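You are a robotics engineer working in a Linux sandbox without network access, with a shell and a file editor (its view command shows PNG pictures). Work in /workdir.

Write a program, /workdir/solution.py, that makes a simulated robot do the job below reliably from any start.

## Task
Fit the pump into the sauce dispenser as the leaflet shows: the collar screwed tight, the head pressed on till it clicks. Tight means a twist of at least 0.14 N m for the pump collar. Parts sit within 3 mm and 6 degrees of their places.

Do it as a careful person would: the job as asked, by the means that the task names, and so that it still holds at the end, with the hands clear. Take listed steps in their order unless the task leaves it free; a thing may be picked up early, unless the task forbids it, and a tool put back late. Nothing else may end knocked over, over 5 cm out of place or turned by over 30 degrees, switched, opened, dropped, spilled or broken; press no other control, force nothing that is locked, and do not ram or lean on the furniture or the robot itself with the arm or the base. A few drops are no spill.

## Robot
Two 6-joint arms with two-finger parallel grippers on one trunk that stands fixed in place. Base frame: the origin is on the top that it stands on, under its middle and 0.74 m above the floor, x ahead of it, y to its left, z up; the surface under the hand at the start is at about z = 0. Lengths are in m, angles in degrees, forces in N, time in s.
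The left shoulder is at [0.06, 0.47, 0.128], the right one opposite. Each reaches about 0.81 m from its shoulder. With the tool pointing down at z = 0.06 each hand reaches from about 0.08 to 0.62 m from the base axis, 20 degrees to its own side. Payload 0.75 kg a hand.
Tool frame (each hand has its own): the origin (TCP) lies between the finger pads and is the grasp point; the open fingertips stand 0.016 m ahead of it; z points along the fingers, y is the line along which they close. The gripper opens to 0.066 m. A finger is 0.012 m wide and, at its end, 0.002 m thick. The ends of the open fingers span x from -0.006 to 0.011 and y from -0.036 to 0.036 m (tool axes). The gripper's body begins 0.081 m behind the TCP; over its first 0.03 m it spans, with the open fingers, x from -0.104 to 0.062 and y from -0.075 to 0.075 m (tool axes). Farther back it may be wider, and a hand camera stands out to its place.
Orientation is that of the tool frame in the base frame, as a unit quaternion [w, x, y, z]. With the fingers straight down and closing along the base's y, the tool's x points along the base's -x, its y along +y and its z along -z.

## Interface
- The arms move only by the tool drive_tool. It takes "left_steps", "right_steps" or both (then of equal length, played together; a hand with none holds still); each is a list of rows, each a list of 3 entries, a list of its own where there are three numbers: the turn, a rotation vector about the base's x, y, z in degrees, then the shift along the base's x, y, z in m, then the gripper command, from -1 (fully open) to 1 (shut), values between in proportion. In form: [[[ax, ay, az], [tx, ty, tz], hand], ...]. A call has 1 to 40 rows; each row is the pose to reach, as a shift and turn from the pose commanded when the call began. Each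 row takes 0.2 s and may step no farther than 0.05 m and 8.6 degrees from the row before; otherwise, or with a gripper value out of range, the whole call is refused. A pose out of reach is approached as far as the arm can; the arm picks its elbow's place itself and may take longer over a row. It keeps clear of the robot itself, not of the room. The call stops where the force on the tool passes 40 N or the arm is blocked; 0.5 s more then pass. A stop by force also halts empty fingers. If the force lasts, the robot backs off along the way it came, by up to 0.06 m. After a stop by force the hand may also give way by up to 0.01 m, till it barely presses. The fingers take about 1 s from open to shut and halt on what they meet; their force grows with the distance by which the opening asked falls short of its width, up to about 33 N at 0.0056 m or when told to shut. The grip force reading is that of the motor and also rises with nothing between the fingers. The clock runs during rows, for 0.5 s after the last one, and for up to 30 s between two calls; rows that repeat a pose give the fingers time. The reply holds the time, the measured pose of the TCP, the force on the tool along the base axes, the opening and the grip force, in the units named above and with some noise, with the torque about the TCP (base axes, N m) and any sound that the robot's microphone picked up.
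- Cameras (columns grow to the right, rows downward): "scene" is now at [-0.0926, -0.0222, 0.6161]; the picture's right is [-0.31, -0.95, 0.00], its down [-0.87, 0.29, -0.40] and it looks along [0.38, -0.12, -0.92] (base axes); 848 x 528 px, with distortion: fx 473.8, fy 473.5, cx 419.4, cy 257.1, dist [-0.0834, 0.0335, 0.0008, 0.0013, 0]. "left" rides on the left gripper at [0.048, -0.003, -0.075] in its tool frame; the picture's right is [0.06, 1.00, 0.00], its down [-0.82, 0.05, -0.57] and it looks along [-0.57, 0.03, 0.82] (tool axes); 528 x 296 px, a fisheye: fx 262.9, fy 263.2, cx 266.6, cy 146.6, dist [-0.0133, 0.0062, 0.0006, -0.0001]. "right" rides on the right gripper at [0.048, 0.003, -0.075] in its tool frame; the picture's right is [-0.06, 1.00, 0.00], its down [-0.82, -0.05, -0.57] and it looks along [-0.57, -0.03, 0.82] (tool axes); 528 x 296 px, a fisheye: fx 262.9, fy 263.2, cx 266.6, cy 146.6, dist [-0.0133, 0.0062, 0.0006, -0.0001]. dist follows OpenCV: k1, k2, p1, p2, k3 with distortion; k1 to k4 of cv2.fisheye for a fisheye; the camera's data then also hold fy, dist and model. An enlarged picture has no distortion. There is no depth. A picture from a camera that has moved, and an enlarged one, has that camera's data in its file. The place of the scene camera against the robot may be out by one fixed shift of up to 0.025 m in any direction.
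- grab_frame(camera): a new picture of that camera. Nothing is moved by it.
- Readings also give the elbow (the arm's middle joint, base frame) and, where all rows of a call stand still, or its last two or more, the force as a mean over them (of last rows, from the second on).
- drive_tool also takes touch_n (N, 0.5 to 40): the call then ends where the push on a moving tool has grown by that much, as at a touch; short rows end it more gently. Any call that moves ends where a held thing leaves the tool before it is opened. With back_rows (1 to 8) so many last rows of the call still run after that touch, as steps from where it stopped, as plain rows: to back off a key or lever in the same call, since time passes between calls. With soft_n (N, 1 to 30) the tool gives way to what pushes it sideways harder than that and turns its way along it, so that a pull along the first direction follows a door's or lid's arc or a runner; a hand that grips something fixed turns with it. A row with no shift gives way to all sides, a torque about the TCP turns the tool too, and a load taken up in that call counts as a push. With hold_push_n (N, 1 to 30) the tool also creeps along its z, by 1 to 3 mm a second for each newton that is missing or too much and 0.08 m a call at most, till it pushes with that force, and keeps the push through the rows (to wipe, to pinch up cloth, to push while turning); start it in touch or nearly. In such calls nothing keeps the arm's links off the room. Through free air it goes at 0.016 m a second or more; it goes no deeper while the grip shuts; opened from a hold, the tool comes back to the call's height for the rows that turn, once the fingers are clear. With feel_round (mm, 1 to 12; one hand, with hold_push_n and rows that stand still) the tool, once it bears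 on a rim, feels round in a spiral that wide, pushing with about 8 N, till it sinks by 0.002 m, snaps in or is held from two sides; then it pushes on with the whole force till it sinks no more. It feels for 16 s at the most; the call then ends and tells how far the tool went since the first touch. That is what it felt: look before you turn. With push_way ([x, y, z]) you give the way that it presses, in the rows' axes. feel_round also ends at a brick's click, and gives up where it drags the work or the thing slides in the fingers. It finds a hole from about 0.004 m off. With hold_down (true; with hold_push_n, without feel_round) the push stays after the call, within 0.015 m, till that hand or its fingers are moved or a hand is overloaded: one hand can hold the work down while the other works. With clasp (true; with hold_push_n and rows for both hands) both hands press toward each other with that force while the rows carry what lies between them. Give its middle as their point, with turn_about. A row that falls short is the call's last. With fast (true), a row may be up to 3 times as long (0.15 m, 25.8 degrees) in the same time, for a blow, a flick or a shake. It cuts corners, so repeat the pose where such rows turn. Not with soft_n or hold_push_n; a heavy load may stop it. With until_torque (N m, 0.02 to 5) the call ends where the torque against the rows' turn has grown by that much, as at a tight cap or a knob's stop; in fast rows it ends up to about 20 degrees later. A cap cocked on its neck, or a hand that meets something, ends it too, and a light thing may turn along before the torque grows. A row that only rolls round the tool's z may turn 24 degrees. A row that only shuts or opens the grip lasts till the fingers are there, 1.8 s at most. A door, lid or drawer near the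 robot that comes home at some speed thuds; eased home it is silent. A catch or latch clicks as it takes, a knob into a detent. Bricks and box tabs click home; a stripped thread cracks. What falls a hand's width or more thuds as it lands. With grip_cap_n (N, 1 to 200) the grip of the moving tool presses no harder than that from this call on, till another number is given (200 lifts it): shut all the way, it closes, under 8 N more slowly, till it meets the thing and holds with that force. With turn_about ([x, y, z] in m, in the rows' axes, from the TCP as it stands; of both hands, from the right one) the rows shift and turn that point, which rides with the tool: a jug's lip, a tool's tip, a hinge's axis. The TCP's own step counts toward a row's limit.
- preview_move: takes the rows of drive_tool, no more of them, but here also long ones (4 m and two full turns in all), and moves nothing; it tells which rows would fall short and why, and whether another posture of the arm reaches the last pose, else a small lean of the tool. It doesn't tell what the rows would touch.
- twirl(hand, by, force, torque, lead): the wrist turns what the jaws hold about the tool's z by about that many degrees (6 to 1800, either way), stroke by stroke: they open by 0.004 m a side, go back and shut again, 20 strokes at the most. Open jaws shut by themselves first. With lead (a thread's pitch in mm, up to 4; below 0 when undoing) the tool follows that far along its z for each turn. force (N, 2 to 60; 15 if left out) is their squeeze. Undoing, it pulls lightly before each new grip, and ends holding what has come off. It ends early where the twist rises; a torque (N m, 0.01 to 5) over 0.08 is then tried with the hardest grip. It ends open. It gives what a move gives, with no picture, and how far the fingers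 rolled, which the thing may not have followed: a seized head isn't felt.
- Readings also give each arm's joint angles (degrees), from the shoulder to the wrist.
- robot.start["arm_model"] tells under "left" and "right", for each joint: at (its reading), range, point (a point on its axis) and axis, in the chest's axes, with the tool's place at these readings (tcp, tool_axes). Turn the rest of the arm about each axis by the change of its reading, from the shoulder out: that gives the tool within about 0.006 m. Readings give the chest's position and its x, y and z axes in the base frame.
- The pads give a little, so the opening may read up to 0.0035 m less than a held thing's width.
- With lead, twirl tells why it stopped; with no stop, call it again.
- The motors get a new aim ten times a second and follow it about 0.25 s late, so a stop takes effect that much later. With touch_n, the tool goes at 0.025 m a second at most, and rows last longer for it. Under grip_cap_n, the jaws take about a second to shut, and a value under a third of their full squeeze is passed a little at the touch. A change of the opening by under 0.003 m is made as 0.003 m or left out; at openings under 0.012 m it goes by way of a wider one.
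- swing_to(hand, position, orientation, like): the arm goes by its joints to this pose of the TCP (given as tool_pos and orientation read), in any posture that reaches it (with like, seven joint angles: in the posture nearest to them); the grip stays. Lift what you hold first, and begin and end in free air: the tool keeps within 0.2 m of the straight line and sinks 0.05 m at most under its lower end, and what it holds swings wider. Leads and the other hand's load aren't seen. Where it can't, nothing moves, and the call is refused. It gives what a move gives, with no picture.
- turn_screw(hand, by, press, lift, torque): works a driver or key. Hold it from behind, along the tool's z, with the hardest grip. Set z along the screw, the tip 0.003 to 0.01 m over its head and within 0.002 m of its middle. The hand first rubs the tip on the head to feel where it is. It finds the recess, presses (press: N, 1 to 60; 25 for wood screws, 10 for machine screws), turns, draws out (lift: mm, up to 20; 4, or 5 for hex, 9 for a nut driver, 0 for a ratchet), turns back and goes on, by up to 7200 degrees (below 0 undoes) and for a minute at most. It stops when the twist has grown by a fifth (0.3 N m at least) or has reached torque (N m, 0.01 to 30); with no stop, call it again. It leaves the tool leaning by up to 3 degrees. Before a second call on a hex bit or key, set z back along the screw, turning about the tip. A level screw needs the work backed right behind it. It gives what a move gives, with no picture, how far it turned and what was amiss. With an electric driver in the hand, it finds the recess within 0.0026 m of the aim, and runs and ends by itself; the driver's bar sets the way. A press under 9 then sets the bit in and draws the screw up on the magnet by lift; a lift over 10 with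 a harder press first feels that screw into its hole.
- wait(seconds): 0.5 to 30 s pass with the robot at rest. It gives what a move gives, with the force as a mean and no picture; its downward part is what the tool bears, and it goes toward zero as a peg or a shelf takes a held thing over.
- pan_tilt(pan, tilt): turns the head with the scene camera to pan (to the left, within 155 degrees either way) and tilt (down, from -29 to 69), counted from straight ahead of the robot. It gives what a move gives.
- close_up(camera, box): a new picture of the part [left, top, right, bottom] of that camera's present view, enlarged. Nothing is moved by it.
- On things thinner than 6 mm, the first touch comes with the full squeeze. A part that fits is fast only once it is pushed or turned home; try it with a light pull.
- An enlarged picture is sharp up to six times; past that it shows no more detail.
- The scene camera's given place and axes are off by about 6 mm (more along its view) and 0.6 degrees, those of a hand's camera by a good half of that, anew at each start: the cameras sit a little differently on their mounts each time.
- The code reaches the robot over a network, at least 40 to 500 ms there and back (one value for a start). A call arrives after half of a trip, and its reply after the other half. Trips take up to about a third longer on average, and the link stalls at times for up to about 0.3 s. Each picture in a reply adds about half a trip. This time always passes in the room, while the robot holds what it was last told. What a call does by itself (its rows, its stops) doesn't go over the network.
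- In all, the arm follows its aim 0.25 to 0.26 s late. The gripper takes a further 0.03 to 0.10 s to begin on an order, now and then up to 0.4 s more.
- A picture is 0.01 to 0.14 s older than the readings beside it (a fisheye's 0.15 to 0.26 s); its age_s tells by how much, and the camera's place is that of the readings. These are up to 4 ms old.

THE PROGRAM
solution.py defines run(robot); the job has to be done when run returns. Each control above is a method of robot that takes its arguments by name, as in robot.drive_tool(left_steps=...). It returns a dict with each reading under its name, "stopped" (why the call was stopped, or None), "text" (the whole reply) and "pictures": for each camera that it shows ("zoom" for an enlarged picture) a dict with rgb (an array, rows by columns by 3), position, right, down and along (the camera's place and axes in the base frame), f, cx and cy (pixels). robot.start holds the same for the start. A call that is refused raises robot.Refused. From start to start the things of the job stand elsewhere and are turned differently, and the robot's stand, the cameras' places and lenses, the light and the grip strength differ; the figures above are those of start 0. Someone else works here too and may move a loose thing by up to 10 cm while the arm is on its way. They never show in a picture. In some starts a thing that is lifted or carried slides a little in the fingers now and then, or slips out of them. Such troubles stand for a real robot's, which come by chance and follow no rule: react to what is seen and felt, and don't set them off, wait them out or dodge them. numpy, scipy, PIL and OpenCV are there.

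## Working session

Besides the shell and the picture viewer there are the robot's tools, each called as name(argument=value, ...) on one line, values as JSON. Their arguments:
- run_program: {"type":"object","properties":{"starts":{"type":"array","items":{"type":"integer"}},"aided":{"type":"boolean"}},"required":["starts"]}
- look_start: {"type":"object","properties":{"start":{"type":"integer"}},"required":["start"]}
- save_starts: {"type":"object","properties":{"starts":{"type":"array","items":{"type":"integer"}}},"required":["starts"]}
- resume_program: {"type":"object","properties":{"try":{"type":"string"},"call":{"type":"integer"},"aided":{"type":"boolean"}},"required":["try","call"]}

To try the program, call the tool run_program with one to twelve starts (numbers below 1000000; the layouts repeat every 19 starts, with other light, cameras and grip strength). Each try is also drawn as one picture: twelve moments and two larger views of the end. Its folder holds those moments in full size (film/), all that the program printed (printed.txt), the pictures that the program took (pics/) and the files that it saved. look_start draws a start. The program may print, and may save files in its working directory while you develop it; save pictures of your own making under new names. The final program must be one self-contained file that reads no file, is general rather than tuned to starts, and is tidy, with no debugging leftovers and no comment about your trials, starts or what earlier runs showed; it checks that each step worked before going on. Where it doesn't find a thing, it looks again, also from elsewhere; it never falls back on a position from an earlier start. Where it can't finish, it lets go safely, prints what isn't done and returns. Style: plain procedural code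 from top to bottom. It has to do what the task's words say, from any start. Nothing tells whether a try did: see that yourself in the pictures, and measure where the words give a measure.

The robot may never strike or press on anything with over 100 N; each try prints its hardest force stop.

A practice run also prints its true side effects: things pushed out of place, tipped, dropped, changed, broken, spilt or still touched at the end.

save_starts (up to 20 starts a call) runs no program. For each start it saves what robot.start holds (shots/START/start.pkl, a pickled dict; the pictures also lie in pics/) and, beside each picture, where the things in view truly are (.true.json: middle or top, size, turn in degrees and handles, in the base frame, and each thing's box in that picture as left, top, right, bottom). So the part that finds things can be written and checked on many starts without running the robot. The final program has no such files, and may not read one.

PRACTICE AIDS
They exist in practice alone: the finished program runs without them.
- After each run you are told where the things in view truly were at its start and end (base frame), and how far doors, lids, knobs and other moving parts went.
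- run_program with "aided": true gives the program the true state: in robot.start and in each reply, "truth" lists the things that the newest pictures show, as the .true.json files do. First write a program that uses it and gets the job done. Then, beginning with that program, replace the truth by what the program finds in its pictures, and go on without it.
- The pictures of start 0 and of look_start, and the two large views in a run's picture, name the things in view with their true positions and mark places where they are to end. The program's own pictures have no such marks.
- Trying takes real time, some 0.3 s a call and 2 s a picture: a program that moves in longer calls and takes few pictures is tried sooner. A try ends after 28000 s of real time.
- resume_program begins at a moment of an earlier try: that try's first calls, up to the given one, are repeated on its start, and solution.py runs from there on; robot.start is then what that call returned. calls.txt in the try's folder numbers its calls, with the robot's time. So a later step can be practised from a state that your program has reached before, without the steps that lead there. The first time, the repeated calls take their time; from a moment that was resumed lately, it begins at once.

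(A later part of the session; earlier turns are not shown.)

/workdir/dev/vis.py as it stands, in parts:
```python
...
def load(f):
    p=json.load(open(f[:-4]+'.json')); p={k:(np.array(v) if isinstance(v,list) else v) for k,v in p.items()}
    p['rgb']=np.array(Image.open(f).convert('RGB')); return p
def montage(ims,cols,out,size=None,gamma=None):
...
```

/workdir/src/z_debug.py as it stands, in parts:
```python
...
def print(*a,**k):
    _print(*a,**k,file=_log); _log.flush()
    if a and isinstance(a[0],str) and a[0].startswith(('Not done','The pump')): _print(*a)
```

```bash
cd /workdir; cat src/c_arm.py
```

```text
# -------------------------------------------------------------------- arms

UPPER_ARM, ELBOW_OFFSET, FOREARM, HAND_LENGTH = 0.3059, 11.31, 0.3, 0.1997
OPEN = 0.066


def take_readings(reply):
    """Keep a reply's readings; True if its call ran to the end."""
    now["reply"] = reply
    for hand in HANDS:
        w, x, y, z = reply[hand + "_orientation"]
        now["read"][hand] = frame(reply[hand + "_tool_pos"], Rotation.from_quat([x, y, z, w]).as_matrix())
    return not reply.get("stopped")


def skew(hand, roll):
    """How the tool is truly turned from its reading, at an angle of the last joint."""
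    return frame(rotation=rz(-roll) @ now["skew"][hand] @ rz(roll))


def tool_pose(hand):
    return now["read"][hand] @ skew(hand, joints_now(hand)[5])


def as_read(hand, T):
    """What the readings say when the tool is truly at T."""
    q = wrist_solution(hand, T @ inv(skew(hand, wrist_solution(hand, T)[5])))
    return T @ inv(skew(hand, q[5]))


def opening(hand):
    return now["reply"][hand + "_gripper_width"]


def shoulder(hand):
    start = now["robot"].start
    return np.add(start["chest position"], start["arm_model"][hand]["point"][1])


def joints_now(hand):
    mirror = 1 if hand == "right" else -1
    return np.delete(now["reply"][hand + "_joint angles"], 2) * [mirror, 1, 1, mirror, 1, mirror]


def arm_at(hand, q):
    """The elbow's place and the tool's pose for six joint angles."""
    elbow = shoulder(hand) + UPPER_ARM * (rz(q[0]) @ ry(q[1] + ELBOW_OFFSET))[:, 2]
    fore = rz(q[0]) @ ry(q[1] + q[2])
    rotation = fore @ rz(q[3]) @ ry(q[4]) @ rz(q[5])
    return elbow, frame(elbow + FOREARM * fore[:, 2] + HAND_LENGTH * rotation[:, 2], rotation) @ skew(hand, q[5])


def wrist_solution(hand, T):
    """Joint angles that give a reading, with the elbow up and the wrist bent down."""
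    wrist = T[:3, 3] - HAND_LENGTH * T[:3, 2] - shoulder(hand)
    d = np.clip(norm(wrist), 0.02, UPPER_ARM + FOREARM - 1e-5)
    lean = np.degrees(np.arctan2(norm(wrist[:2]), wrist[2]))
    upper, fore = (np.degrees(np.arccos((a * a + d * d - b * b) / (2 * a * d)))
                   for a, b in ((UPPER_ARM, FOREARM), (FOREARM, UPPER_ARM)))
    W = (rz(bearing(wrist)) @ ry(lean + fore)).T @ T[:3, :3]
    return np.array([bearing(wrist), lean - upper - ELBOW_OFFSET, upper + fore + ELBOW_OFFSET,
                     bearing(W[:, 2]), angle_between(W[:, 2], UP), bearing([-W[2, 0], W[2, 1]])])


def joints_for(hand, T):
    """Joint angles for a tool pose, away from their limits; None if there are none."""
    q = wrist_solution(hand, as_read(hand, T))
    within = (q > [-165, -98, 27, -140, 12, -168]) & (q < [165, 66, 166, 140, 123, 168])
    return q if within.all() else None


def hand_spheres(width):
    """Spheres (x, y, z, radius in the tool frame) that cover the gripper."""
    spheres = [(0.003, s * (width / 2 + 0.8 * r), z, r) for s in (1, -1)
               for z, r in ((0.011, 0.005), (0, 0.008), (-0.015, 0.012), (-0.035, 0.017), (-0.06, 0.021))]
    spheres += [(x, y, -0.099, 0.02) for x in (-0.03, 0.007, 0.044) for y in np.linspace(-0.057, 0.057, 5)]
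    spheres += [(x, y, z, 0.02) for x in (-0.058, -0.086) for y in (-0.025, 0.025) for z in (-0.099, -0.13)]
    return np.array(spheres + [(0.048, 0, -0.08, 0.014)] + [(0, 0, z, 0.045) for z in (-0.135, -0.17, -0.2)])


def fixed_parts():
    """The camera's mast and the feet of the arms."""
    mast = dict(tubes=[(0, 30, 0, 700)]), frame(rotation=ry(-11))
    feet = [(dict(tubes=[(0, 105, 0, 15), (0, 65, 0, 165)]), frame(shoulder(hand) * [1, 1, 0])) for hand in HANDS]
    return [mast, (dict(tubes=[(0, 52, 0, 20)]), np.eye(4))] + feet


def obstacles(*without):
    found = fixed_parts()
    for name, T in things.items():
        if name not in without:
            found += placed(assembly() if name == "dispenser" else alone(name), T)
    return [(shape, inv(T)) for shape, T in found]


def clearance(hand, q, around, width=OPEN, load=None, fingertips=True):
    """How far (m) the arm, and the load (points in the tool frame), stay from the table and the obstacles."""
    elbow, T = arm_at(hand, q)
    spheres = hand_spheres(width)[0 if fingertips else 10:]
    if load is not None:
        spheres = np.vstack([spheres, np.column_stack([load, np.zeros(len(load))])])
    wrist = T[:3, 3] - HAND_LENGTH * T[:3, 2]
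    points = np.vstack([apply(T, spheres[:, :3]), np.linspace(wrist, elbow, 7)[1:]])
    radii = np.r_[spheres[:, 3], np.full(6, 0.035)]
    gaps = [distance_to(shape, apply(back, points) / MM) * MM - radii for shape, back in around]
    upper_arm = np.linspace(shoulder(hand), elbow, 8)[:6]
    folded = norm(points[:len(spheres), None] - upper_arm, axis=2).min(1) - spheres[:, 3] - 0.03
    return min(np.min(gaps), folded.min(), (points[:, 2] - radii + 0.02 * (radii < 0.009)).min())


def send(hand, steps, **options):
    """Play steps (turn matrix, shift) from the commanded pose; False if the move was stopped."""
    rows = [[rotvec(rotation).tolist(), list(map(float, shift)), now["grip"][hand]] for rotation, shift in steps]
    done = take_readings(now["robot"].drive_tool(**{hand + "_steps": rows}, **options))
    now["aim"][hand] = steps[-1][0] @ now["aim"][hand] if done else now["read"][hand][:3, :3]
    return done


def drive(hand, poses, **options):
    """Run through poses a row apart, keeping the command's lead over the sagging arm; False if stopped."""
    start = now["read"][hand]
    lead = now["aim"][hand] @ start[:3, :3].T
    for i in range(0, len(poses), 40):
        goals = [as_read(hand, T) for T in poses[i:i + 40]]
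        if not send(hand, [(lead @ G[:3, :3] @ now["aim"][hand].T, G[:3, 3] - start[:3, 3]) for G in goals], **options):
            return False
        start = goals[-1]
    return True


def stay(hand, rows=2, **options):
    return send(hand, [(np.eye(3), np.zeros(3))] * rows, **options)


def line(a, b, step):
    """Poses from a to b, at most step (m) and 5 degrees apart."""
    shift, twist = b[:3, 3] - a[:3, 3], rotvec(b[:3, :3] @ a[:3, :3].T)
    n = int(max(norm(shift) / step, norm(twist) / 5)) + 1
    return [frame(a[:3, 3] + shift * k / n, turn(twist * k / n) @ a[:3, :3]) for k in range(1, n + 1)]


def glide(hand, T, step=0.015, **options):
    return drive(hand, line(tool_pose(hand), T, step), **options)


def settle(hand, T, sideways=0.6, height=1.5, tries=6):
    """Bring the tool to T, and take out what the joints' friction leaves, to within so many mm."""
    if not glide(hand, T):
        return False
    for _ in range(tries):
        at = tool_pose(hand)
        shift, twist = T[:3, 3] - at[:3, 3], rotvec(T[:3, :3] @ at[:3, :3].T)
        if norm(shift[:2]) < sideways * MM and abs(shift[2]) < height * MM and norm(twist) < 0.8:
            break
        if not drive(hand, [frame(at[:3, 3] + (shift * [0.8, 0.8, 0.6]).clip(-0.004, 0.004),
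                                  turn((0.6 * twist).clip(-2, 2)) @ at[:3, :3])]):
            return False
    return True


def set_grip(hand, width, force=200):
    now["grip"][hand] = float(np.clip(1 - 2 * width / OPEN, -1, 1))
    stay(hand, grip_cap_n=force)


def joint_path(hand, stations):
    """Joint angles, a row apart, through the stations."""
    path = []
    for a, b in zip(stations, stations[1:]):
        fine = [arm_at(hand, q)[1] for q in np.linspace(a, b, 9)]
        rows = max(max(norm(U[:3, 3] - V[:3, 3]) / 0.038, norm(rotvec(U[:3, :3] @ V[:3, :3].T)) / 7.5)
                   for U, V in zip(fine, fine[1:]))
        path += list(np.linspace(a, b, int(8 * rows) + 2)[1:])
    return path


def raised(hand, T, height):
    """Joint angles for T lifted to a height, drawn in toward the shoulder where the arm is too short."""
    inward = unit((shoulder(hand) - T[:3, 3]) * [1, 1, 0])
    for draw in (0, 0.04, 0.08, 0.13, 0.2, -0.05, -0.1):
        q = joints_for(hand, frame(UP * max(0, height - T[2, 3]) + draw * inward) @ T)
        if q is not None:
            return q
    return None


def route(hand, q_from, q_to, load=None, width=OPEN):
    """The shortest of a few paths between two postures that keeps clear of things, or else the clearest."""
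    around = obstacles()
    ends = [(arm_at(hand, q)[1], q) for q in (q_from, q_to)]
    wanted = min([0.025] + [clearance(hand, q, around, width, load) - 0.002 for _, q in ends])
    best = (-1, None)
    for height in (0, 0.2, 0.25, 0.3, 0.36, 0.42):
        over = [raised(hand, T, height) for T, _ in ends if T[2, 3] < height - 0.01]
        path = joint_path(hand, [q_from] + [q for q in over if q is not None] + [q_to])
        gap = min(clearance(hand, q, around, width, load) for q in path)
        if gap >= wanted:
            return path
        best = max(best, (gap, path), key=lambda b: b[0])
    return best[1] if best[0] > 0 else None


def travel(hand, T, load=None):
    """Take the tool to T through free air; False if it didn't get there."""
    for _ in range(2):
        goal = joints_for(hand, T)
        path = None if goal is None else route(hand, joints_now(hand), goal, load, opening(hand))
        if path is None:
            return False
        drive(hand, [arm_at(hand, q)[1] for q in path])
        at = tool_pose(hand)
        if norm(at[:3, 3] - T[:3, 3]) < 0.02 and norm(rotvec(at[:3, :3] @ T[:3, :3].T)) < 6:
            return True
    return False


def tool_rotation(heading, pitch):
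    """Fingers down and closing level, tipped forward by pitch along a heading."""
    return rz(heading) @ ry(180 - pitch)


def park(hand):
    """Take a hand out of the way, high on its own side."""
    T = frame(shoulder(hand) * [1, 1, 0] + [0.24, 0, 0.35], tool_rotation(0, 0))
    return norm(tool_pose(hand)[:3, 3] - T[:3, 3]) < 0.03 or travel(hand, T)
```

```bash
cd /workdir; cat src/d_steps.py; cat src/z_debug.py
```

```text
# ---------------------------------------------------------------- planning
# height: where the pads cross the part's axis (mm); depth: how far along the tool that point lies;
# pitch: the tool's liked lean from the part's axis; entry, seat: the part's foot over the table (mm)
# where it meets the stack, and where it is let go.

GRIPS = {
    "barrel": dict(height=106, depth=9.5, width=32, pitch=25, entry=120, seat=28),
    "spring": dict(height=30, depth=9, width=20, pitch=25, entry=140, seat=122),
    "plunger": dict(height=39, depth=8, width=13, pitch=25, entry=140, seat=115),
    "collar": dict(height=24, depth=5, width=53, pitch=0, entry=175, seat=118),
    "head": dict(height=13.5, depth=8, width=34, pitch=20, entry=175, seat=150),
}
PITCHES = (0, 12, 25, 35, 45, 55, 65)


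def grasp_for(name, heading, pitch):
    """The tool's pose on a part, in the part's frame."""
    grip, rotation = GRIPS[name], tool_rotation(heading, pitch)
    pad = [0.5 if name == "collar" else 2.5, 0, grip["depth"]]
    return frame((UP * grip["height"] - rotation @ pad) * MM, rotation)


def strain(hand, poses, around, width, margin=0.0):
    """How ill a run of tool poses suits the arm: 0 and up, infinite where it can't be done."""
    cost, last = 0, None
    for T in poses:
        q = joints_for(hand, T)
        if q is None or (last is not None and np.abs(q - last).max() > 70):
            return np.inf
        gap = clearance(hand, q, around, width) - margin
        if gap < 0.002:
            return np.inf
        cost = max(cost, (max(0, 0.03 - gap) / 0.012) ** 2 + (max(0, 55 - q[2]) / 15) ** 2
                   + (max(0, 32 - q[4]) / 9) ** 2 + (q[3] / 70) ** 2 + (q[5] / 130) ** 4)
        last = q
    return cost


def viewpoints(hand, point, distance, margin, toward=None):
    """Tool poses from which the hand's camera sees a point from a distance, the easiest first."""
    around, found = obstacles(), []
    sight = frame([0.048 - distance * 0.38, 0, -0.075 + distance * 0.925])
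    for heading in range(0, 360, 15):
        for pitch in (0, 12, 24, 36):
            T = frame(point, tool_rotation(heading, pitch)) @ inv(sight)
            cost = strain(hand, [T], around, OPEN, margin) + ((pitch - 20) / 20) ** 2
            if toward is not None:
                cost += (wrap(heading - toward) / 15) ** 2
            if cost < np.inf:
                found.append((cost, T))
    return sorted(found, key=lambda view: view[0])


def pick_poses(name, T):
    """For a grasp pose T: the tool's poses to look from, to grip at and to lift to."""
    return [T @ rise(-0.055), T, rise(0.045) @ T]


def place_poses(name, seat, grasp):
    """For a seat's pose: the tool's poses to look from, to enter at and to let go at."""
    entry = seat @ rise((GRIPS[name]["entry"] + 12) * MM) @ grasp
    return [frame(0.05 * unit(entry[:3, 0] * [1, 1, 0])) @ entry, entry, seat @ rise(GRIPS[name]["seat"] * MM) @ grasp]


def best_seat(name, hand, grasp, around):
    """The least strain with which the hand sets the part in, and the part's turn on the dispenser for it."""
    width = GRIPS[name]["width"] * MM + 0.012
    return min((strain(hand, place_poses(name, things["dispenser"] @ spin(yaw), grasp), around, width), yaw)
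               for yaw in ([0] if name == "head" else range(0, 360, 15)))


def plans(name):
    """Ways to take a part and set it in, the best first, as (cost, hand, grasp)."""
    around, found = obstacles(name), []
    for hand in HANDS:
        for pitch in PITCHES:
            lean = (abs(pitch - GRIPS[name]["pitch"]) / 20) ** 2
            common = None if name == "head" else best_seat(name, hand, grasp_for(name, 0, pitch), around)[0]
            for heading in range(0, 360, 15):
                if common == np.inf or (name == "head" and abs(np.cos(np.radians(heading))) > 0.75):
                    continue
                grasp = grasp_for(name, heading, pitch)
                cost = lean + strain(hand, pick_poses(name, things[name] @ grasp), around, OPEN)
                if cost < np.inf:
                    cost += best_seat(name, hand, grasp, around)[0] if common is None else common
                if cost < np.inf:
                    found.append((cost, hand, grasp))
    return sorted(found, key=lambda plan: plan[0])


# ------------------------------------------------------------------ taking

def sight(hand, name, T, span):
    """A free-standing part as the hand's camera sees it near T: its pose and the match's quality."""
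    picture = picture_of(hand, extent(alone(name), T), span)
    around = hands_in_view()
    if name in ("spring", "plunger"):
        around.append((SHAPES["block"], T @ rise(-0.026)))
    return match(alone(name), T, picture, span, (15, 15, 15, 2, 2, 10 if name in ("head", "spring") else 0.01), around)


def take(name, hand, grasp):
    T = things[name]
    park(HANDS[hand == "left"])
    set_grip(hand, OPEN)
    travel(hand, pick_poses(name, T @ grasp)[0])
    T, quality = sight(hand, name, T, 0.022)
    settle(hand, T @ grasp @ rise(-0.028), 1.5, 3)
    T, quality = sight(hand, name, T, 0.006)
    settle(hand, T @ grasp, 0.8, 1.0)
    T, quality = sight(hand, name, T, 0.004)
    set_grip(hand, 0)
    held = inv(tool_pose(hand)) @ T
    print("width", opening(hand), now["reply"][hand + "_finger_force"])
    del things[name]
    glide(hand, rise(0.045) @ tool_pose(hand), 0.01)
    return in_hand(hand, name, held)


def in_hand(hand, name, held, picture=None):
    T = tool_pose(hand) @ held
    picture = picture or picture_of(hand, extent(alone(name), T), 0.008)
    T, quality = match(alone(name), T, picture, 0.005, (3, 3, 3, 2, 2, 5 if name in ("head", "spring") else 0.01), hands_in_view())
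    return inv(tool_pose(hand)) @ T


def see_seat(hand, name, held, seat, span):
    points = np.vstack([extent(assembly(), seat), extent(alone(name), tool_pose(hand) @ held)])
    picture = picture_of(hand, points[points[:, 2] > 0.08], 0.005)
    held = in_hand(hand, name, held, picture)
    around = hands_in_view() + placed(alone(name), tool_pose(hand) @ held)
    seat, quality = match(assembly(), seat, picture, span, (15, 15, 15, 4, 4, 4), around)
    return held, seat


# ---- development hooks
import json, pickle, time
from PIL import Image
np.set_printoptions(precision=4,suppress=True,linewidth=200)
DBG={'n':0,'t0':time.time()}
def label(model):
    return '+'.join(next((k for k,v in SHAPES.items() if v is s),'other') for s,_ in model)
def mmv(v): return np.round(np.array(v)*1e3,1).tolist()
_match=match
def match(model,T,picture,span,doubt,blockers=()):
    t=time.time(); U,q=_match(model,T,picture,span,doubt,blockers)
    if picture is not None:
        DBG['n']+=1
        im=(255*(picture['rgb']/255.)**0.6).astype(np.uint8)
        for u in outline(model,U,picture,blockers)[1].round().astype(int): im[u[1]:u[1]+2,u[0]:u[0]+2]=(0,255,0)
        Image.fromarray(im).save('ov_%03d_%s.jpg'%(DBG['n'],label(model)[-14:]),quality=88)
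        pickle.dump(dict(rgb=picture['rgb'],model=model,T=T,U=U,q=q,span=span,doubt=doubt,blockers=blockers,call=picture.get('call'),cam={k:picture[k] for k in('T','f','cx','cy','camera')}),open('ov_%03d.pkl'%DBG['n'],'wb'))
    print('  match#%d'%DBG['n'],picture and picture['camera'],label(model),'q %.2f'%q,'d',mmv(U[:3,3]-T[:3,3]),'rot',rotvec(U[:3,:3]@T[:3,:3].T).round(1).tolist(),'t=%.0f'%now['reply']['time'],'(%.1fs)'%(time.time()-t))
    return U,q
class Spy:
    def __init__(s,r): s.r=r; s.start=r.start; s.Refused=r.Refused; s.n=0
    def __getattr__(s,k):
        def f(**kw):
            s.n+=1; r=getattr(s.r,k)(**kw)
            if 'zoom' in r.get('pictures',{}): r['pictures']['zoom']['call']=s.n
            if r.get('truth'): DBG['truth']=r['truth']
            extra={a:b for a,b in r.items() if a not in s.start and a not in('truth',) and 'joints allow' not in a and 'of its own' not in a and 'mean force' not in a and a!='stops so far'}
            if extra or r.get('stopped'): print('  call',s.n,k,r.get('stopped'),extra)
            return r
        return f
def truth(name,r=None):
    for t in (r['truth'] if r else DBG['truth']):
        if name in t['name']: return t
def true_pose(name,r=None):
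    t=truth(name,r); T=frame([*t['centre'][:2],t['foot_top_z'][0]],rz(t['yaw']))
    return T@frame([0,0.0275,0]) if name=='head' else T
def begin_aided(robot,shot=None):
    robot=Spy(robot); first=robot.start
    if shot is not None: robot.start=pickle.load(open('/workdir/shots/%d/start.pkl'%shot,'rb'))
    now.update(robot=robot,read={},skew={h:np.eye(3) for h in HANDS},grip={h:-1.0 for h in HANDS},scene_error=np.eye(4),scene_stated=stated_pose(robot.start['pictures']['scene']))
    take_readings(robot.start); DBG['truth']=robot.start.get('truth')
    now['stated_mount']={h:inv(tool_pose(h))@stated_pose(robot.start['pictures'][h]) for h in HANDS}; now['mount']=dict(now['stated_mount'])
    take_readings(first); now['aim']={h:now['read'][h][:3,:3] for h in HANDS}; DBG['truth']=first.get('truth') or DBG['truth']
    for name in SHAPES:
        if DBG['truth'] and truth(name): things[name]=true_pose(name)
    return robot
def rel(hand,held,seat):
    D=inv(seat)@tool_pose(hand)@held
    print('   rel',mmv(D[:3,3]),'tilt',(np.degrees(D[:2,2])).round(1),'yaw %.1f'%bearing(D[:,0]),'F',now['reply'][hand+'_contact_force'],'w',opening(hand))
def show(tag,hand):
    r=now['reply']; print(tag,'t',r['time'],'p',mmv(tool_pose(hand)[:3,3]),'F',r[hand+'_contact_force'],'T',r[hand+'_ft_torque'],'Tz %.3f'%(-now['read'][hand][:3,2]@r[hand+'_ft_torque']),'lean',np.degrees(tool_pose(hand)[:2,2]).round(1),'w',opening(hand),r[hand+'_finger_force'],'q6',r[hand+'_joint angles'][-1],'call',now['robot'].n)
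def peek(*names):
    picture_of('scene',extent(alone('dispenser'),things['dispenser']),0.03)
    for n in names: print('      ',truth(n))
_print=print
_log=open('log.txt','a')
def print(*a,**k):
    _print(*a,**k,file=_log); _log.flush()
    if a and isinstance(a[0],str) and a[0].startswith(('Not done','The pump')): _print(*a)
```

```bash
cd /workdir; for f in e5 e6 e7 e8 e9 e10 c1 off mont vis t_plan; do echo "#### $f"; cat dev/$f.py; done
```

```text
#### e5
def rel(hand,held,seat):
    D=inv(seat)@tool_pose(hand)@held
    print('   rel',mmv(D[:3,3]),'tilt',(np.degrees(D[:2,2])).round(1),'F',now['reply'][hand+'_contact_force'],'w',opening(hand))
def run(robot):
    robot=begin_aided(robot)
    for h in HANDS: print(calibrate_mount(h))
    for name in ('barrel','spring','plunger'):
        t=time.time(); P=plans(name); print(name,len(P),time.time()-t)
        cost,hand,grasp=P[0]; print(cost,hand,angle_between(grasp[:3,2],-UP),joints_for(hand,things[name]@grasp))
        held=take(name,hand,grasp); print('grasp err',mmv((held@grasp)[:3,3]),rotvec((held@grasp)[:3,:3]))
        yaw=best_seat(name,hand,inv(held),obstacles())[1]
        seat=things['dispenser']
        print(travel(hand,place_poses(name,seat@spin(yaw),inv(held))[0],extent(alone(name),held)[::20]))
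        held,seat=see_seat(hand,name,held,seat,0.022); rel(hand,held,seat)
        g=GRIPS[name]
        for z in ([126,90,84,70,45,31] if name=='barrel' else [147,143,136,128,g['seat']]):
            settle(hand,seat@spin(yaw)@rise(z*MM)@inv(held),tries=4 if z>=(84 if name=='barrel' else 143) else 0); rel(hand,held,seat)
            held,seat=see_seat(hand,name,held,seat,0.004); rel(hand,held,seat); print('   ',truth(name))
        set_grip(hand,g['width']*MM+0.014)
        glide(hand,tool_pose(hand)@rise(-0.06))
        picture_of(hand,extent(alone('dispenser'),seat),0.01); print('   ',truth(name))
        fitted[name]=rise({'barrel':0.028,'spring':0.075,'plunger':0.115}[name])
    park(hand); picture_of('scene',extent(alone('dispenser'),seat),0.03)
    print(DBG['truth'], time.time()-DBG['t0'])
#### e6
def run(robot):
    robot=begin_aided(robot,15)
    for n,z in (('barrel',28),('spring',76),('plunger',116)): fitted[n]=rise(z*MM); things.pop(n,None)
    things['block']=frame([0.304,0.164,0],rz(-98))
    print(calibrate_mount('right'))
    name='collar'
    cost,hand,grasp=plans(name)[0]; print(cost,hand,angle_between(grasp[:3,2],-UP),joints_for(hand,things[name]@grasp))
    held=take(name,hand,grasp); print('grasp err',mmv((held@grasp)[:3,3]),rotvec((held@grasp)[:3,:3]))
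    yaw=best_seat(name,hand,inv(held),obstacles())[1]
    seat=things['dispenser']
    print(travel(hand,place_poses(name,seat@spin(yaw),inv(held))[0],extent(alone(name),held)[::20]))
    held,seat=see_seat(hand,name,held,seat,0.022); rel(hand,held,seat)
    seat=correct_skew(hand,seat,things['dispenser'][:3,:3]); print('skew',rotvec(now['skew'][hand][:3,:3]))
    for z in [182,150,143,132,124]:
        settle(hand,seat@spin(yaw)@rise(z*MM)@inv(held),tries=4 if z>=132 else 0); rel(hand,held,seat)
        held,seat=see_seat(hand,name,held,seat,0.004); rel(hand,held,seat); print('   ',truth(name))
    show('above',hand)
    drive(hand,[tool_pose(hand)]*10,hold_push_n=5); show('pushed',hand); peek('collar','plunger')
    print('CALL',robot.n)
    for k in range(4):
        r=robot.twirl(hand=hand,by=540,force=15,torque=0.2,lead=3); take_readings(r); print(r['text']); show('twirl',hand); peek('collar','plunger','dispenser')
        print('CALL',robot.n)
#### e7
def roll(hand,angle,step=20,lead=0,**kw):
    n=int(np.ceil(abs(angle)/step)); z=now['aim'][hand][:,2]
    return send(hand,[(turn(z*angle*k/n),-UP*lead*MM*angle*k/n/360) for k in range(1,n+1)],**kw)
def look(hand,T):
    pic=picture_of(hand,extent(alone('collar'),T),0.008)
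    T,q=match(alone('collar'),T,pic,0.006,(6,6,6,3,3,0.01),hands_in_view())
    D=inv(tool_pose(hand))@T@rise(0.030); print('   grip point in tool',mmv(D[:3,3]),np.degrees(D[:2,2]).round(1),'room',mmv(T[:3,3]))
    return T
def run(robot):
    robot=begin_aided(robot,15)
    hand='right'
    set_grip(hand,OPEN)
    T=tool_pose(hand); glide(hand,rise(0.05)@T)
    T=tool_pose(hand); x,y,z,w=Rotation.from_matrix(T[:3,:3]).as_quat()
    take_readings(robot.swing_to(hand=hand,position=T[:3,3].tolist(),orientation=[w,x,y,z])); now['aim'][hand]=T[:3,:3]; show('swung',hand)
    print(calibrate_mount(hand))
    C=look(hand,frame([0.245,-0.031,0.114])); C=correct_skew(hand,C,with_axis(C,UP)[:3,:3]); print(rotvec(now['skew'][hand]))
    roll(hand,-140,23)
    for k in range(5):
        for i in range(2 if k==0 else 1):
            C=look(hand,C)
            G=frame((C@rise(0.030))[:3,3],with_axis(tool_pose(hand),-C[:3,2])[:3,:3])
            settle(hand,G)
        print('CALL',robot.n)
        set_grip(hand,0,8); show('shut',hand)
        for j in range(4):
            ok=roll(hand,72,12,lead=3,until_torque=0.12); show('stroke',hand)
            if not ok: break
        peek('collar','dispenser')
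        if not ok: break
        set_grip(hand,OPEN); show('open',hand)
        roll(hand,-288,23); show('back',hand); C=rise(-0.002)@C
    print('CALL',robot.n)
    for k in range(6):
        roll(hand,3,1); show('more',hand)
    peek('collar','dispenser')
#### e8
def roll(hand,angle,step=20,lead=0,**kw):
    n=int(np.ceil(abs(angle)/step)); z=now['aim'][hand][:,2]
    return send(hand,[(turn(z*angle*k/n),-UP*lead*MM*angle*k/n/360) for k in range(1,n+1)],**kw)
def run(robot):
    robot=begin_aided(robot,15)
    hand='right'; now['grip'][hand]=1.0
    for f in (11,14,18,24):
        set_grip(hand,0,f); show('shut %d'%f,hand)
        for k in range(7):
            roll(hand,2,1); show('more',hand)
        peek('collar','dispenser')
#### e9
def run(robot):
    robot=begin_aided(robot,15)
    for n,z in (('barrel',28),('spring',76),('plunger',116),('collar',105.7)): fitted[n]=rise(z*MM); things.pop(n,None)
    things['block']=frame([0.304,0.164,0],rz(-98)); things['head']=frame([0.381,-0.299,0],rz(-126))@frame([0,0.0275,0]); things['dispenser']=frame([0.237,-0.032,0],rz(-92))
    hand='right'; set_grip(hand,OPEN); glide(hand,rise(0.07)@tool_pose(hand))
    print(calibrate_mount('right'))
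    T=tool_pose(hand); now['skew'][hand]=turn([-4.4,0.1,0])
    name='head'
    cost,hand,grasp=plans(name)[0]; print(cost,hand,angle_between(grasp[:3,2],-UP),joints_for(hand,things[name]@grasp))
    held=take(name,hand,grasp); print('grasp err',mmv((held@grasp)[:3,3]),rotvec((held@grasp)[:3,:3]))
    seat=things['dispenser']
    print(travel(hand,place_poses(name,seat,inv(held))[0],extent(alone(name),held)[::20]))
    held,seat=see_seat(hand,name,held,seat,0.025); rel(hand,held,seat)
    seat=correct_skew(hand,seat,things['dispenser'][:3,:3]); print('skew',rotvec(now['skew'][hand]))
    for z in [186,180,178]:
        settle(hand,seat@rise(z*MM)@inv(held),tries=4); rel(hand,held,seat)
        held,seat=see_seat(hand,name,held,seat,0.004); rel(hand,held,seat); print('   ',truth(name))
    print('CALL',robot.n)
    T=tool_pose(hand)
    for k in range(14):
        ok=send(hand,[(np.eye(3),-UP*0.001*j) for j in (1,2,3)]); show('down',hand); rel(hand,held,seat)
        if k%2: peek('head','plunger')
        if not ok: break
    peek('head','plunger')
    set_grip(hand,OPEN); glide(hand,rise(0.06)@tool_pose(hand)); peek('head','plunger','collar')
#### e10
def run(robot):
    robot=begin_aided(robot,15); things['dispenser']=frame([0.237,-0.032,0],rz(-92))
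    hand='right'; now['grip'][hand]=1.0
    T=now['read'][hand]
    for k in range(16):
        at=now['read'][hand]
        shift=(T[:3,3]-at[:3,3])*[0.7,0.7,0]-UP*0.004; tw=rotvec(T[:3,:3]@at[:3,:3].T)
        ok=send(hand,[(turn(tw*j/3),shift*j/3) for j in (1,2,3)]); show('down',hand)
        if k%3==2: peek('head','plunger')
        if not ok: break
    peek('head','plunger')
    set_grip(hand,OPEN); glide(hand,rise(0.10)@tool_pose(hand)); peek('head','plunger','collar')
#### c1
def keep(tag,pic):
    if pic is None: return
    DBG.setdefault('kept',[]).append(dict(tag=tag,pic={k:pic[k] for k in('rgb','T','f','cx','cy','camera')},truth=DBG['truth'],reply={k:v for k,v in now['reply'].items() if k not in('pictures','text')},read=dict(now['read']),mount=dict(now['mount'])))
    pickle.dump(dict(start={k:v for k,v in now['robot'].start.items()},kept=DBG['kept']),open('data.pkl','wb'))
def run(robot):
    robot=begin_aided(robot)
    for h in HANDS: print(calibrate_mount(h))
    for h in HANDS:
        T=tool_pose(h); glide(h,rise(max(0.0,0.34-T[2,3]))@T,0.035); print(park(h))
    take_readings(robot.pan_tilt(pan=0,tilt=69))
    keep('overview',enlarge('scene',[0,0,848,528]))
    for name in SHAPES:
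        if truth(name): things[name]=true_pose(name)
    print({k:mmv(v[:3,3]) for k,v in things.items()})
    for name in ('dispenser','block','barrel','collar','head'):
        if name in things: keep(name,picture_of('scene',extent(alone(name),things[name]),0.045))
    for h in HANDS:
        V=viewpoints(h,things['dispenser'][:3,3]+[0,0,0.09],0.26,0.04)
        print(h,len(V),V and (V[0][0],joints_for(h,V[0][1])))
        if V and travel(h,V[0][1]):
            keep('hand',enlarge(h,[0,0,528,296]))
            keep('hand_dispenser',picture_of(h,extent(alone('dispenser'),things['dispenser']),0.025))
            keep('scene_dispenser',picture_of('scene',extent(alone('dispenser'),things['dispenser']),0.045))
        park(h)
#### off
import pickle,json,sys,time
import numpy as np
def load_core(extra=''):
    import glob
    ns={}; exec(compile(''.join(open(f).read() for f in sorted(glob.glob('src/[a-y]_*.py')))+extra,'core','exec'),ns); return ns
class Fake:
    def __init__(s,start): s.start=start
def truths(s):
    T={}
    for c in ['scene','left','right']:
        for t in json.load(open(f'shots/{s}/pics/000_{c}.true.json'))['things']: T[t['name'].split()[-1]]=t
    return T
def setup(ns,s,fill=True):
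    d=pickle.load(open(f'shots/{s}/start.pkl','rb')); now=ns['now']; now.clear(); ns['things'].clear(); ns['fitted'].clear()
    now.update(robot=Fake(d),reply=d,grip={'left':-1,'right':-1},read={},skew={'left':np.eye(3),'right':np.eye(3)}); ns['take_readings'](d)
    out={}
    for n,t in truths(s).items():
        T=ns['frame']([*t['centre'][:2],t['foot_top_z'][0]],ns['rz'](t['yaw']))
        out[n]=T@ns['frame']([0,0.0275,0]) if n=='head' else T
    if 'block' not in out: out['block']=ns['rise'](-0.026)@out['spring']
    if fill: ns['things'].update(out)
    return out
#### mont
import sys,glob
from PIL import Image,ImageDraw
def mont(files,out,cols=4,size=400):
    rows=(len(files)+cols-1)//cols
    ims=[Image.open(f).convert('RGB') for f in files]
    h=max(int(size*i.height/i.width) for i in ims)
    M=Image.new('RGB',(cols*size,rows*h))
    for k,(f,i) in enumerate(zip(files,ims)):
        i=i.resize((size,int(size*i.height/i.width)),Image.LANCZOS); ImageDraw.Draw(i).text((3,3),f.split('/')[-1],fill=(255,255,0)); M.paste(i,(k%cols*size,k//cols*h))
    M.save(out)
if __name__=='__main__':
    d=sys.argv[1]; cols=int(sys.argv[2]); size=int(sys.argv[3])
    fs=[]
    for a in sys.argv[4:]:
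        if a[0]=='p': fs+=sorted(glob.glob(f'{d}/pics/{int(a[1:]):03d}_*.png'))
        elif a[0]=='f': fs+=sorted(glob.glob(f'{d}/film/*'))[int(a[1:]):int(a[1:])+1]
        elif '-' in a:
            for n in range(int(a.split('-')[0]),int(a.split('-')[1])+1): fs+=sorted(glob.glob(f'{d}/ov_{n:03d}_*.jpg'))
        else: fs+=sorted(glob.glob(f'{d}/ov_{int(a):03d}_*.jpg'))
    mont(fs,'pics/m.png',cols,size)
#### vis
import numpy as np, json, cv2, glob, pickle
from PIL import Image
from scipy.optimize import least_squares
from scipy.spatial.transform import Rotation as Rot
np.set_printoptions(precision=4,suppress=True,linewidth=200)
def load(f):
    p=json.load(open(f[:-4]+'.json')); p={k:(np.array(v) if isinstance(v,list) else v) for k,v in p.items()}
    p['rgb']=np.array(Image.open(f).convert('RGB')); return p
def montage(ims,cols,out,size=None,gamma=None):
    ims=[Image.open(i).convert('RGB') if isinstance(i,str) else Image.fromarray(i) for i in ims]
    if gamma: ims=[Image.fromarray((255*(np.array(i)/255.)**gamma).astype(np.uint8)) for i in ims]
    if size:
        for i in ims: i.thumbnail(size)
    w=max(i.size[0] for i in ims); h=max(i.size[1] for i in ims)
    W=Image.new('RGB',(w*cols,h*((len(ims)+cols-1)//cols)))
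    for k,i in enumerate(ims): W.paste(i,((k%cols)*w,(k//cols)*h))
    W.save(out)
#### t_plan
from dev.off import *
ns=load_core(); globals().update(ns); np.set_printoptions(precision=0,suppress=True)
for s in map(int,sys.argv[1:]):
    setup(ns,s); line_=''
    for name,z in (('barrel',28),('spring',75),('plunger',115),('collar',104),('head',160)):
        if name not in things: continue
        t=time.time(); P=plans(name)
        if P:
            c,h,g=P[0]; line_+=f' | {name} {h[0]} p{angle_between(g[:3,2],-UP):.0f} c{c:.1f}'
        else: line_+=f' | {name} NONE'
        del things[name]; fitted[name]=rise(z*MM)
    print(s,line_,'%.1fs'%(time.time()-t),flush=True)
```

```bash
cd /workdir; ls shots shots/0 shots/0/* pics | head -60; cat shots/0/pics/*scene.true.json 2>/dev/null | head -c 3000; ls runs/020_start0 runs/020_start0/pics | head -60
```

```text
shots/0/start.pkl

pics:
m.png
m0.png
m1.png
m2.png
m3.png
z.png
z0.png
z1.png

shots:
0
1
10
11
12
13
14
15
16
17
18
2
3
4
5
6
7
8
9

shots/0:
pics
start.pkl

shots/0/pics:
000_left.json
000_left.png
000_left.true.json
000_right.json
000_right.png
000_right.true.json
000_scene.json
000_scene.png
000_scene.true.json
{"time_s": 0.0, "things": [{"name": "sauce dispenser", "centre": [0.205, -0.024, 0.06], "size": [0.124, 0.15, 0.12], "yaw": -114.0, "tilt": 0, "foot_top_z": [0.0, 0.12], "box": [305, 156, 423, 299]}, {"name": "pump barrel", "centre": [0.296, 0.135, 0.056], "size": [0.04, 0.04, 0.112], "yaw": -8.0, "tilt": 0, "foot_top_z": [0.0, 0.112], "box": [213, 171, 258, 227]}, {"name": "pump spring", "centre": [0.136, 0.194, 0.046], "size": [0.02, 0.02, 0.04], "yaw": -64.0, "tilt": 0, "foot_top_z": [0.026, 0.066], "box": [204, 316, 230, 338]}, {"name": "pump plunger", "centre": [0.162, 0.14, 0.055], "size": [0.022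, 0.022, 0.058], "yaw": -64.0, "tilt": 0, "foot_top_z": [0.026, 0.084], "box": [242, 283, 268, 308]}, {"name": "pump collar", "centre": [0.17, -0.195, 0.019], "size": [0.053, 0.053, 0.038], "yaw": 84.0, "tilt": 0, "foot_top_z": [0.0, 0.038], "box": [477, 204, 519, 249]}, {"name": "pump head", "centre": [0.075, -0.256, 0.012], "size": [0.034, 0.089, 0.024], "yaw": -94.0, "tilt": 0, "foot_top_z": [0.0, 0.024], "box": [543, 244, 577, 308]}, {"name": "pump leaflet", "centre": [0.469, 0.251, 0.133], "size": [0.42, 0.193, 0.265], "yaw": -80.0, "tilt": 0, "foot_top_z": [0.0, 0.265], "box": [-20, -22, 310, 257]}, {"name": "pump parts block", "centre": [0.136, 0.194, 0.018], "size": [0.19, 0.064, 0.036], "yaw": -64.0, "tilt": 0, "foot_top_z": [0.0, 0.036], "box": [145, 265, 302, 407]}]}runs/020_start0:
calls.txt
data.pkl
film
film.png
ov_001.pkl
ov_001_other.jpg
ov_002.pkl
ov_002_other.jpg
pics
printed.txt
solution.py

runs/020_start0/pics:
000_left.json
000_left.png
000_right.json
000_right.png
000_scene.json
000_scene.png
001_zoom.json
001_zoom.png
002_zoom.json
002_zoom.png
010_zoom.json
010_zoom.png
011_zoom.json
011_zoom.png
012_zoom.json
012_zoom.png
013_zoom.json
013_zoom.png
014_zoom.json
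014_zoom.png
015_zoom.json
015_zoom.png
017_zoom.json
017_zoom.png
018_zoom.json
018_zoom.png
019_zoom.json
019_zoom.png
023_zoom.json
023_zoom.png
024_zoom.json
024_zoom.png
025_zoom.json
025_zoom.png
```

```bash
cd /workdir; cat > dev/data.py <<'EOF'
import pickle,numpy as np
def data(s):
    return pickle.load(open('/workdir/runs/%s_start%d/data.pkl'%('020' if s<10 else '021',s),'rb'))
EOF
python3 - <<'EOF'
from dev.data import *
from dev.vis import montage
ims=[]
for s in range(19):
    d=data(s); k=d['kept'][0]; p=k['pic']; ims.append(p['rgb'])
    print(s,p['rgb'].shape,round(p['f']),p['T'][:3,3].round(3),[ (x['tag'],x['pic']['rgb'].shape[:2],round(x['pic']['f'])) for x in d['kept'][1:6]])
montage(ims[:6],2,'pics/m0.png',size=(900,600))
montage(ims[6:12],2,'pics/m1.png',size=(900,600))
montage(ims[12:19],2,'pics/m2.png',size=(900,600))
EOF
```

```text
0 (527, 848, 3) 447 [-0.093 -0.     0.614] [('dispenser', (527, 848), 1206), ('block', (527, 848), 1464), ('barrel', (527, 848), 1960), ('collar', (527, 848), 2229), ('head', (527, 848), 1964)]
1 (527, 848, 3) 412 [-0.093 -0.     0.613] [('dispenser', (527, 848), 1505), ('block', (527, 848), 1975), ('barrel', (527, 848), 1915), ('collar', (527, 848), 2236), ('head', (527, 848), 2543)]
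2 (527, 848, 3) 399 [-0.093 -0.     0.613] [('dispenser', (527, 848), 1112), ('block', (527, 848), 1938), ('barrel', (527, 848), 2078), ('collar', (527, 848), 2388), ('head', (527, 848), 2030)]
3 (527, 848, 3) 342 [-0.093  0.     0.613] [('dispenser', (527, 848), 1262), ('block', (527, 848), 1722), ('barrel', (527, 848), 1942), ('collar', (527, 848), 2044), ('head', (527, 848), 2009)]
4 (527, 848, 3) 348 [-0.093  0.     0.613] [('dispenser', (527, 848), 1314), ('block', (527, 848), 1993), ('barrel', (527, 848), 2035), ('collar', (527, 848), 2161), ('head', (527, 848), 2078)]
5 (527, 848, 3) 383 [-0.093 -0.     0.614] [('dispenser', (527, 848), 1202), ('barrel', (527, 848), 1900), ('collar', (527, 848), 2082), ('head', (527, 848), 2120), ('hand', (528, 528), 123)]
6 (527, 848, 3) 395 [-0.093  0.     0.614] [('dispenser', (527, 848), 1253), ('barrel', (527, 848), 2027), ('collar', (527, 848), 2280), ('head', (527, 848), 2129), ('hand', (528, 528), 123)]
7 (527, 848, 3) 387 [-0.093  0.     0.614] [('dispenser', (527, 848), 1660), ('block', (527, 848), 1972), ('barrel', (527, 848), 1997), ('collar', (527, 848), 2259), ('head', (527, 848), 2330)]
8 (527, 848, 3) 386 [-0.093  0.     0.614] [('dispenser', (527, 848), 1652), ('block', (527, 848), 1877), ('barrel', (527, 848), 1920), ('collar', (527, 848), 2284), ('head', (527, 848), 2280)]
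9 (527, 848, 3) 410 [-0.093  0.     0.613] [('dispenser', (527, 848), 1235), ('block', (527, 848), 1898), ('barrel', (527, 848), 2019), ('collar', (527, 848), 2364), ('head', (527, 848), 2176)]
10 (527, 848, 3) 441 [-0.093  0.     0.613] [('dispenser', (527, 848), 1395), ('block', (527, 848), 1643), ('barrel', (527, 848), 2064), ('collar', (527, 848), 2452), ('head', (527, 848), 2632)]
11 (527, 848, 3) 401 [-0.093  0.     0.614] [('dispenser', (527, 848), 1372), ('block', (527, 848), 1929), ('barrel', (527, 848), 2085), ('collar', (527, 848), 2430), ('head', (527, 848), 2174)]
12 (527, 848, 3) 378 [-0.093 -0.     0.614] [('dispenser', (527, 848), 1279), ('barrel', (527, 848), 2070), ('collar', (527, 848), 2135), ('head', (527, 848), 2166), ('hand', (528, 528), 123)]
13 (527, 848, 3) 362 [-0.093  0.     0.613] [('dispenser', (527, 848), 1651), ('block', (527, 848), 1808), ('barrel', (527, 848), 2004), ('collar', (527, 848), 2138), ('head', (527, 848), 2144)]
14 (527, 848, 3) 336 [-0.093  0.     0.614] [('dispenser', (527, 848), 1534), ('block', (527, 848), 1954), ('barrel', (527, 848), 2014), ('collar', (527, 848), 2073), ('head', (527, 848), 1960)]
15 (527, 848, 3) 336 [-0.093  0.     0.613] [('dispenser', (527, 848), 1402), ('block', (527, 848), 1973), ('barrel', (527, 848), 1965), ('collar', (527, 848), 2020), ('head', (527, 848), 1980)]
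16 (527, 848, 3) 361 [-0.093  0.     0.613] [('dispenser', (527, 848), 1209), ('block', (527, 848), 1943), ('barrel', (527, 848), 1906), ('collar', (527, 848), 2189), ('head', (527, 848), 2161)]
17 (527, 848, 3) 434 [-0.093  0.     0.614] [('dispenser', (527, 848), 1343), ('block', (527, 848), 1391), ('barrel', (527, 848), 1961), ('collar', (527, 848), 2132), ('head', (527, 848), 2643)]
18 (527, 848, 3) 450 [-0.093 -0.     0.613] [('dispenser', (527, 848), 1313), ('block', (527, 848), 1960), ('barrel', (527, 848), 1966), ('collar', (527, 848), 2242), ('head', (527, 848), 2710)]
```

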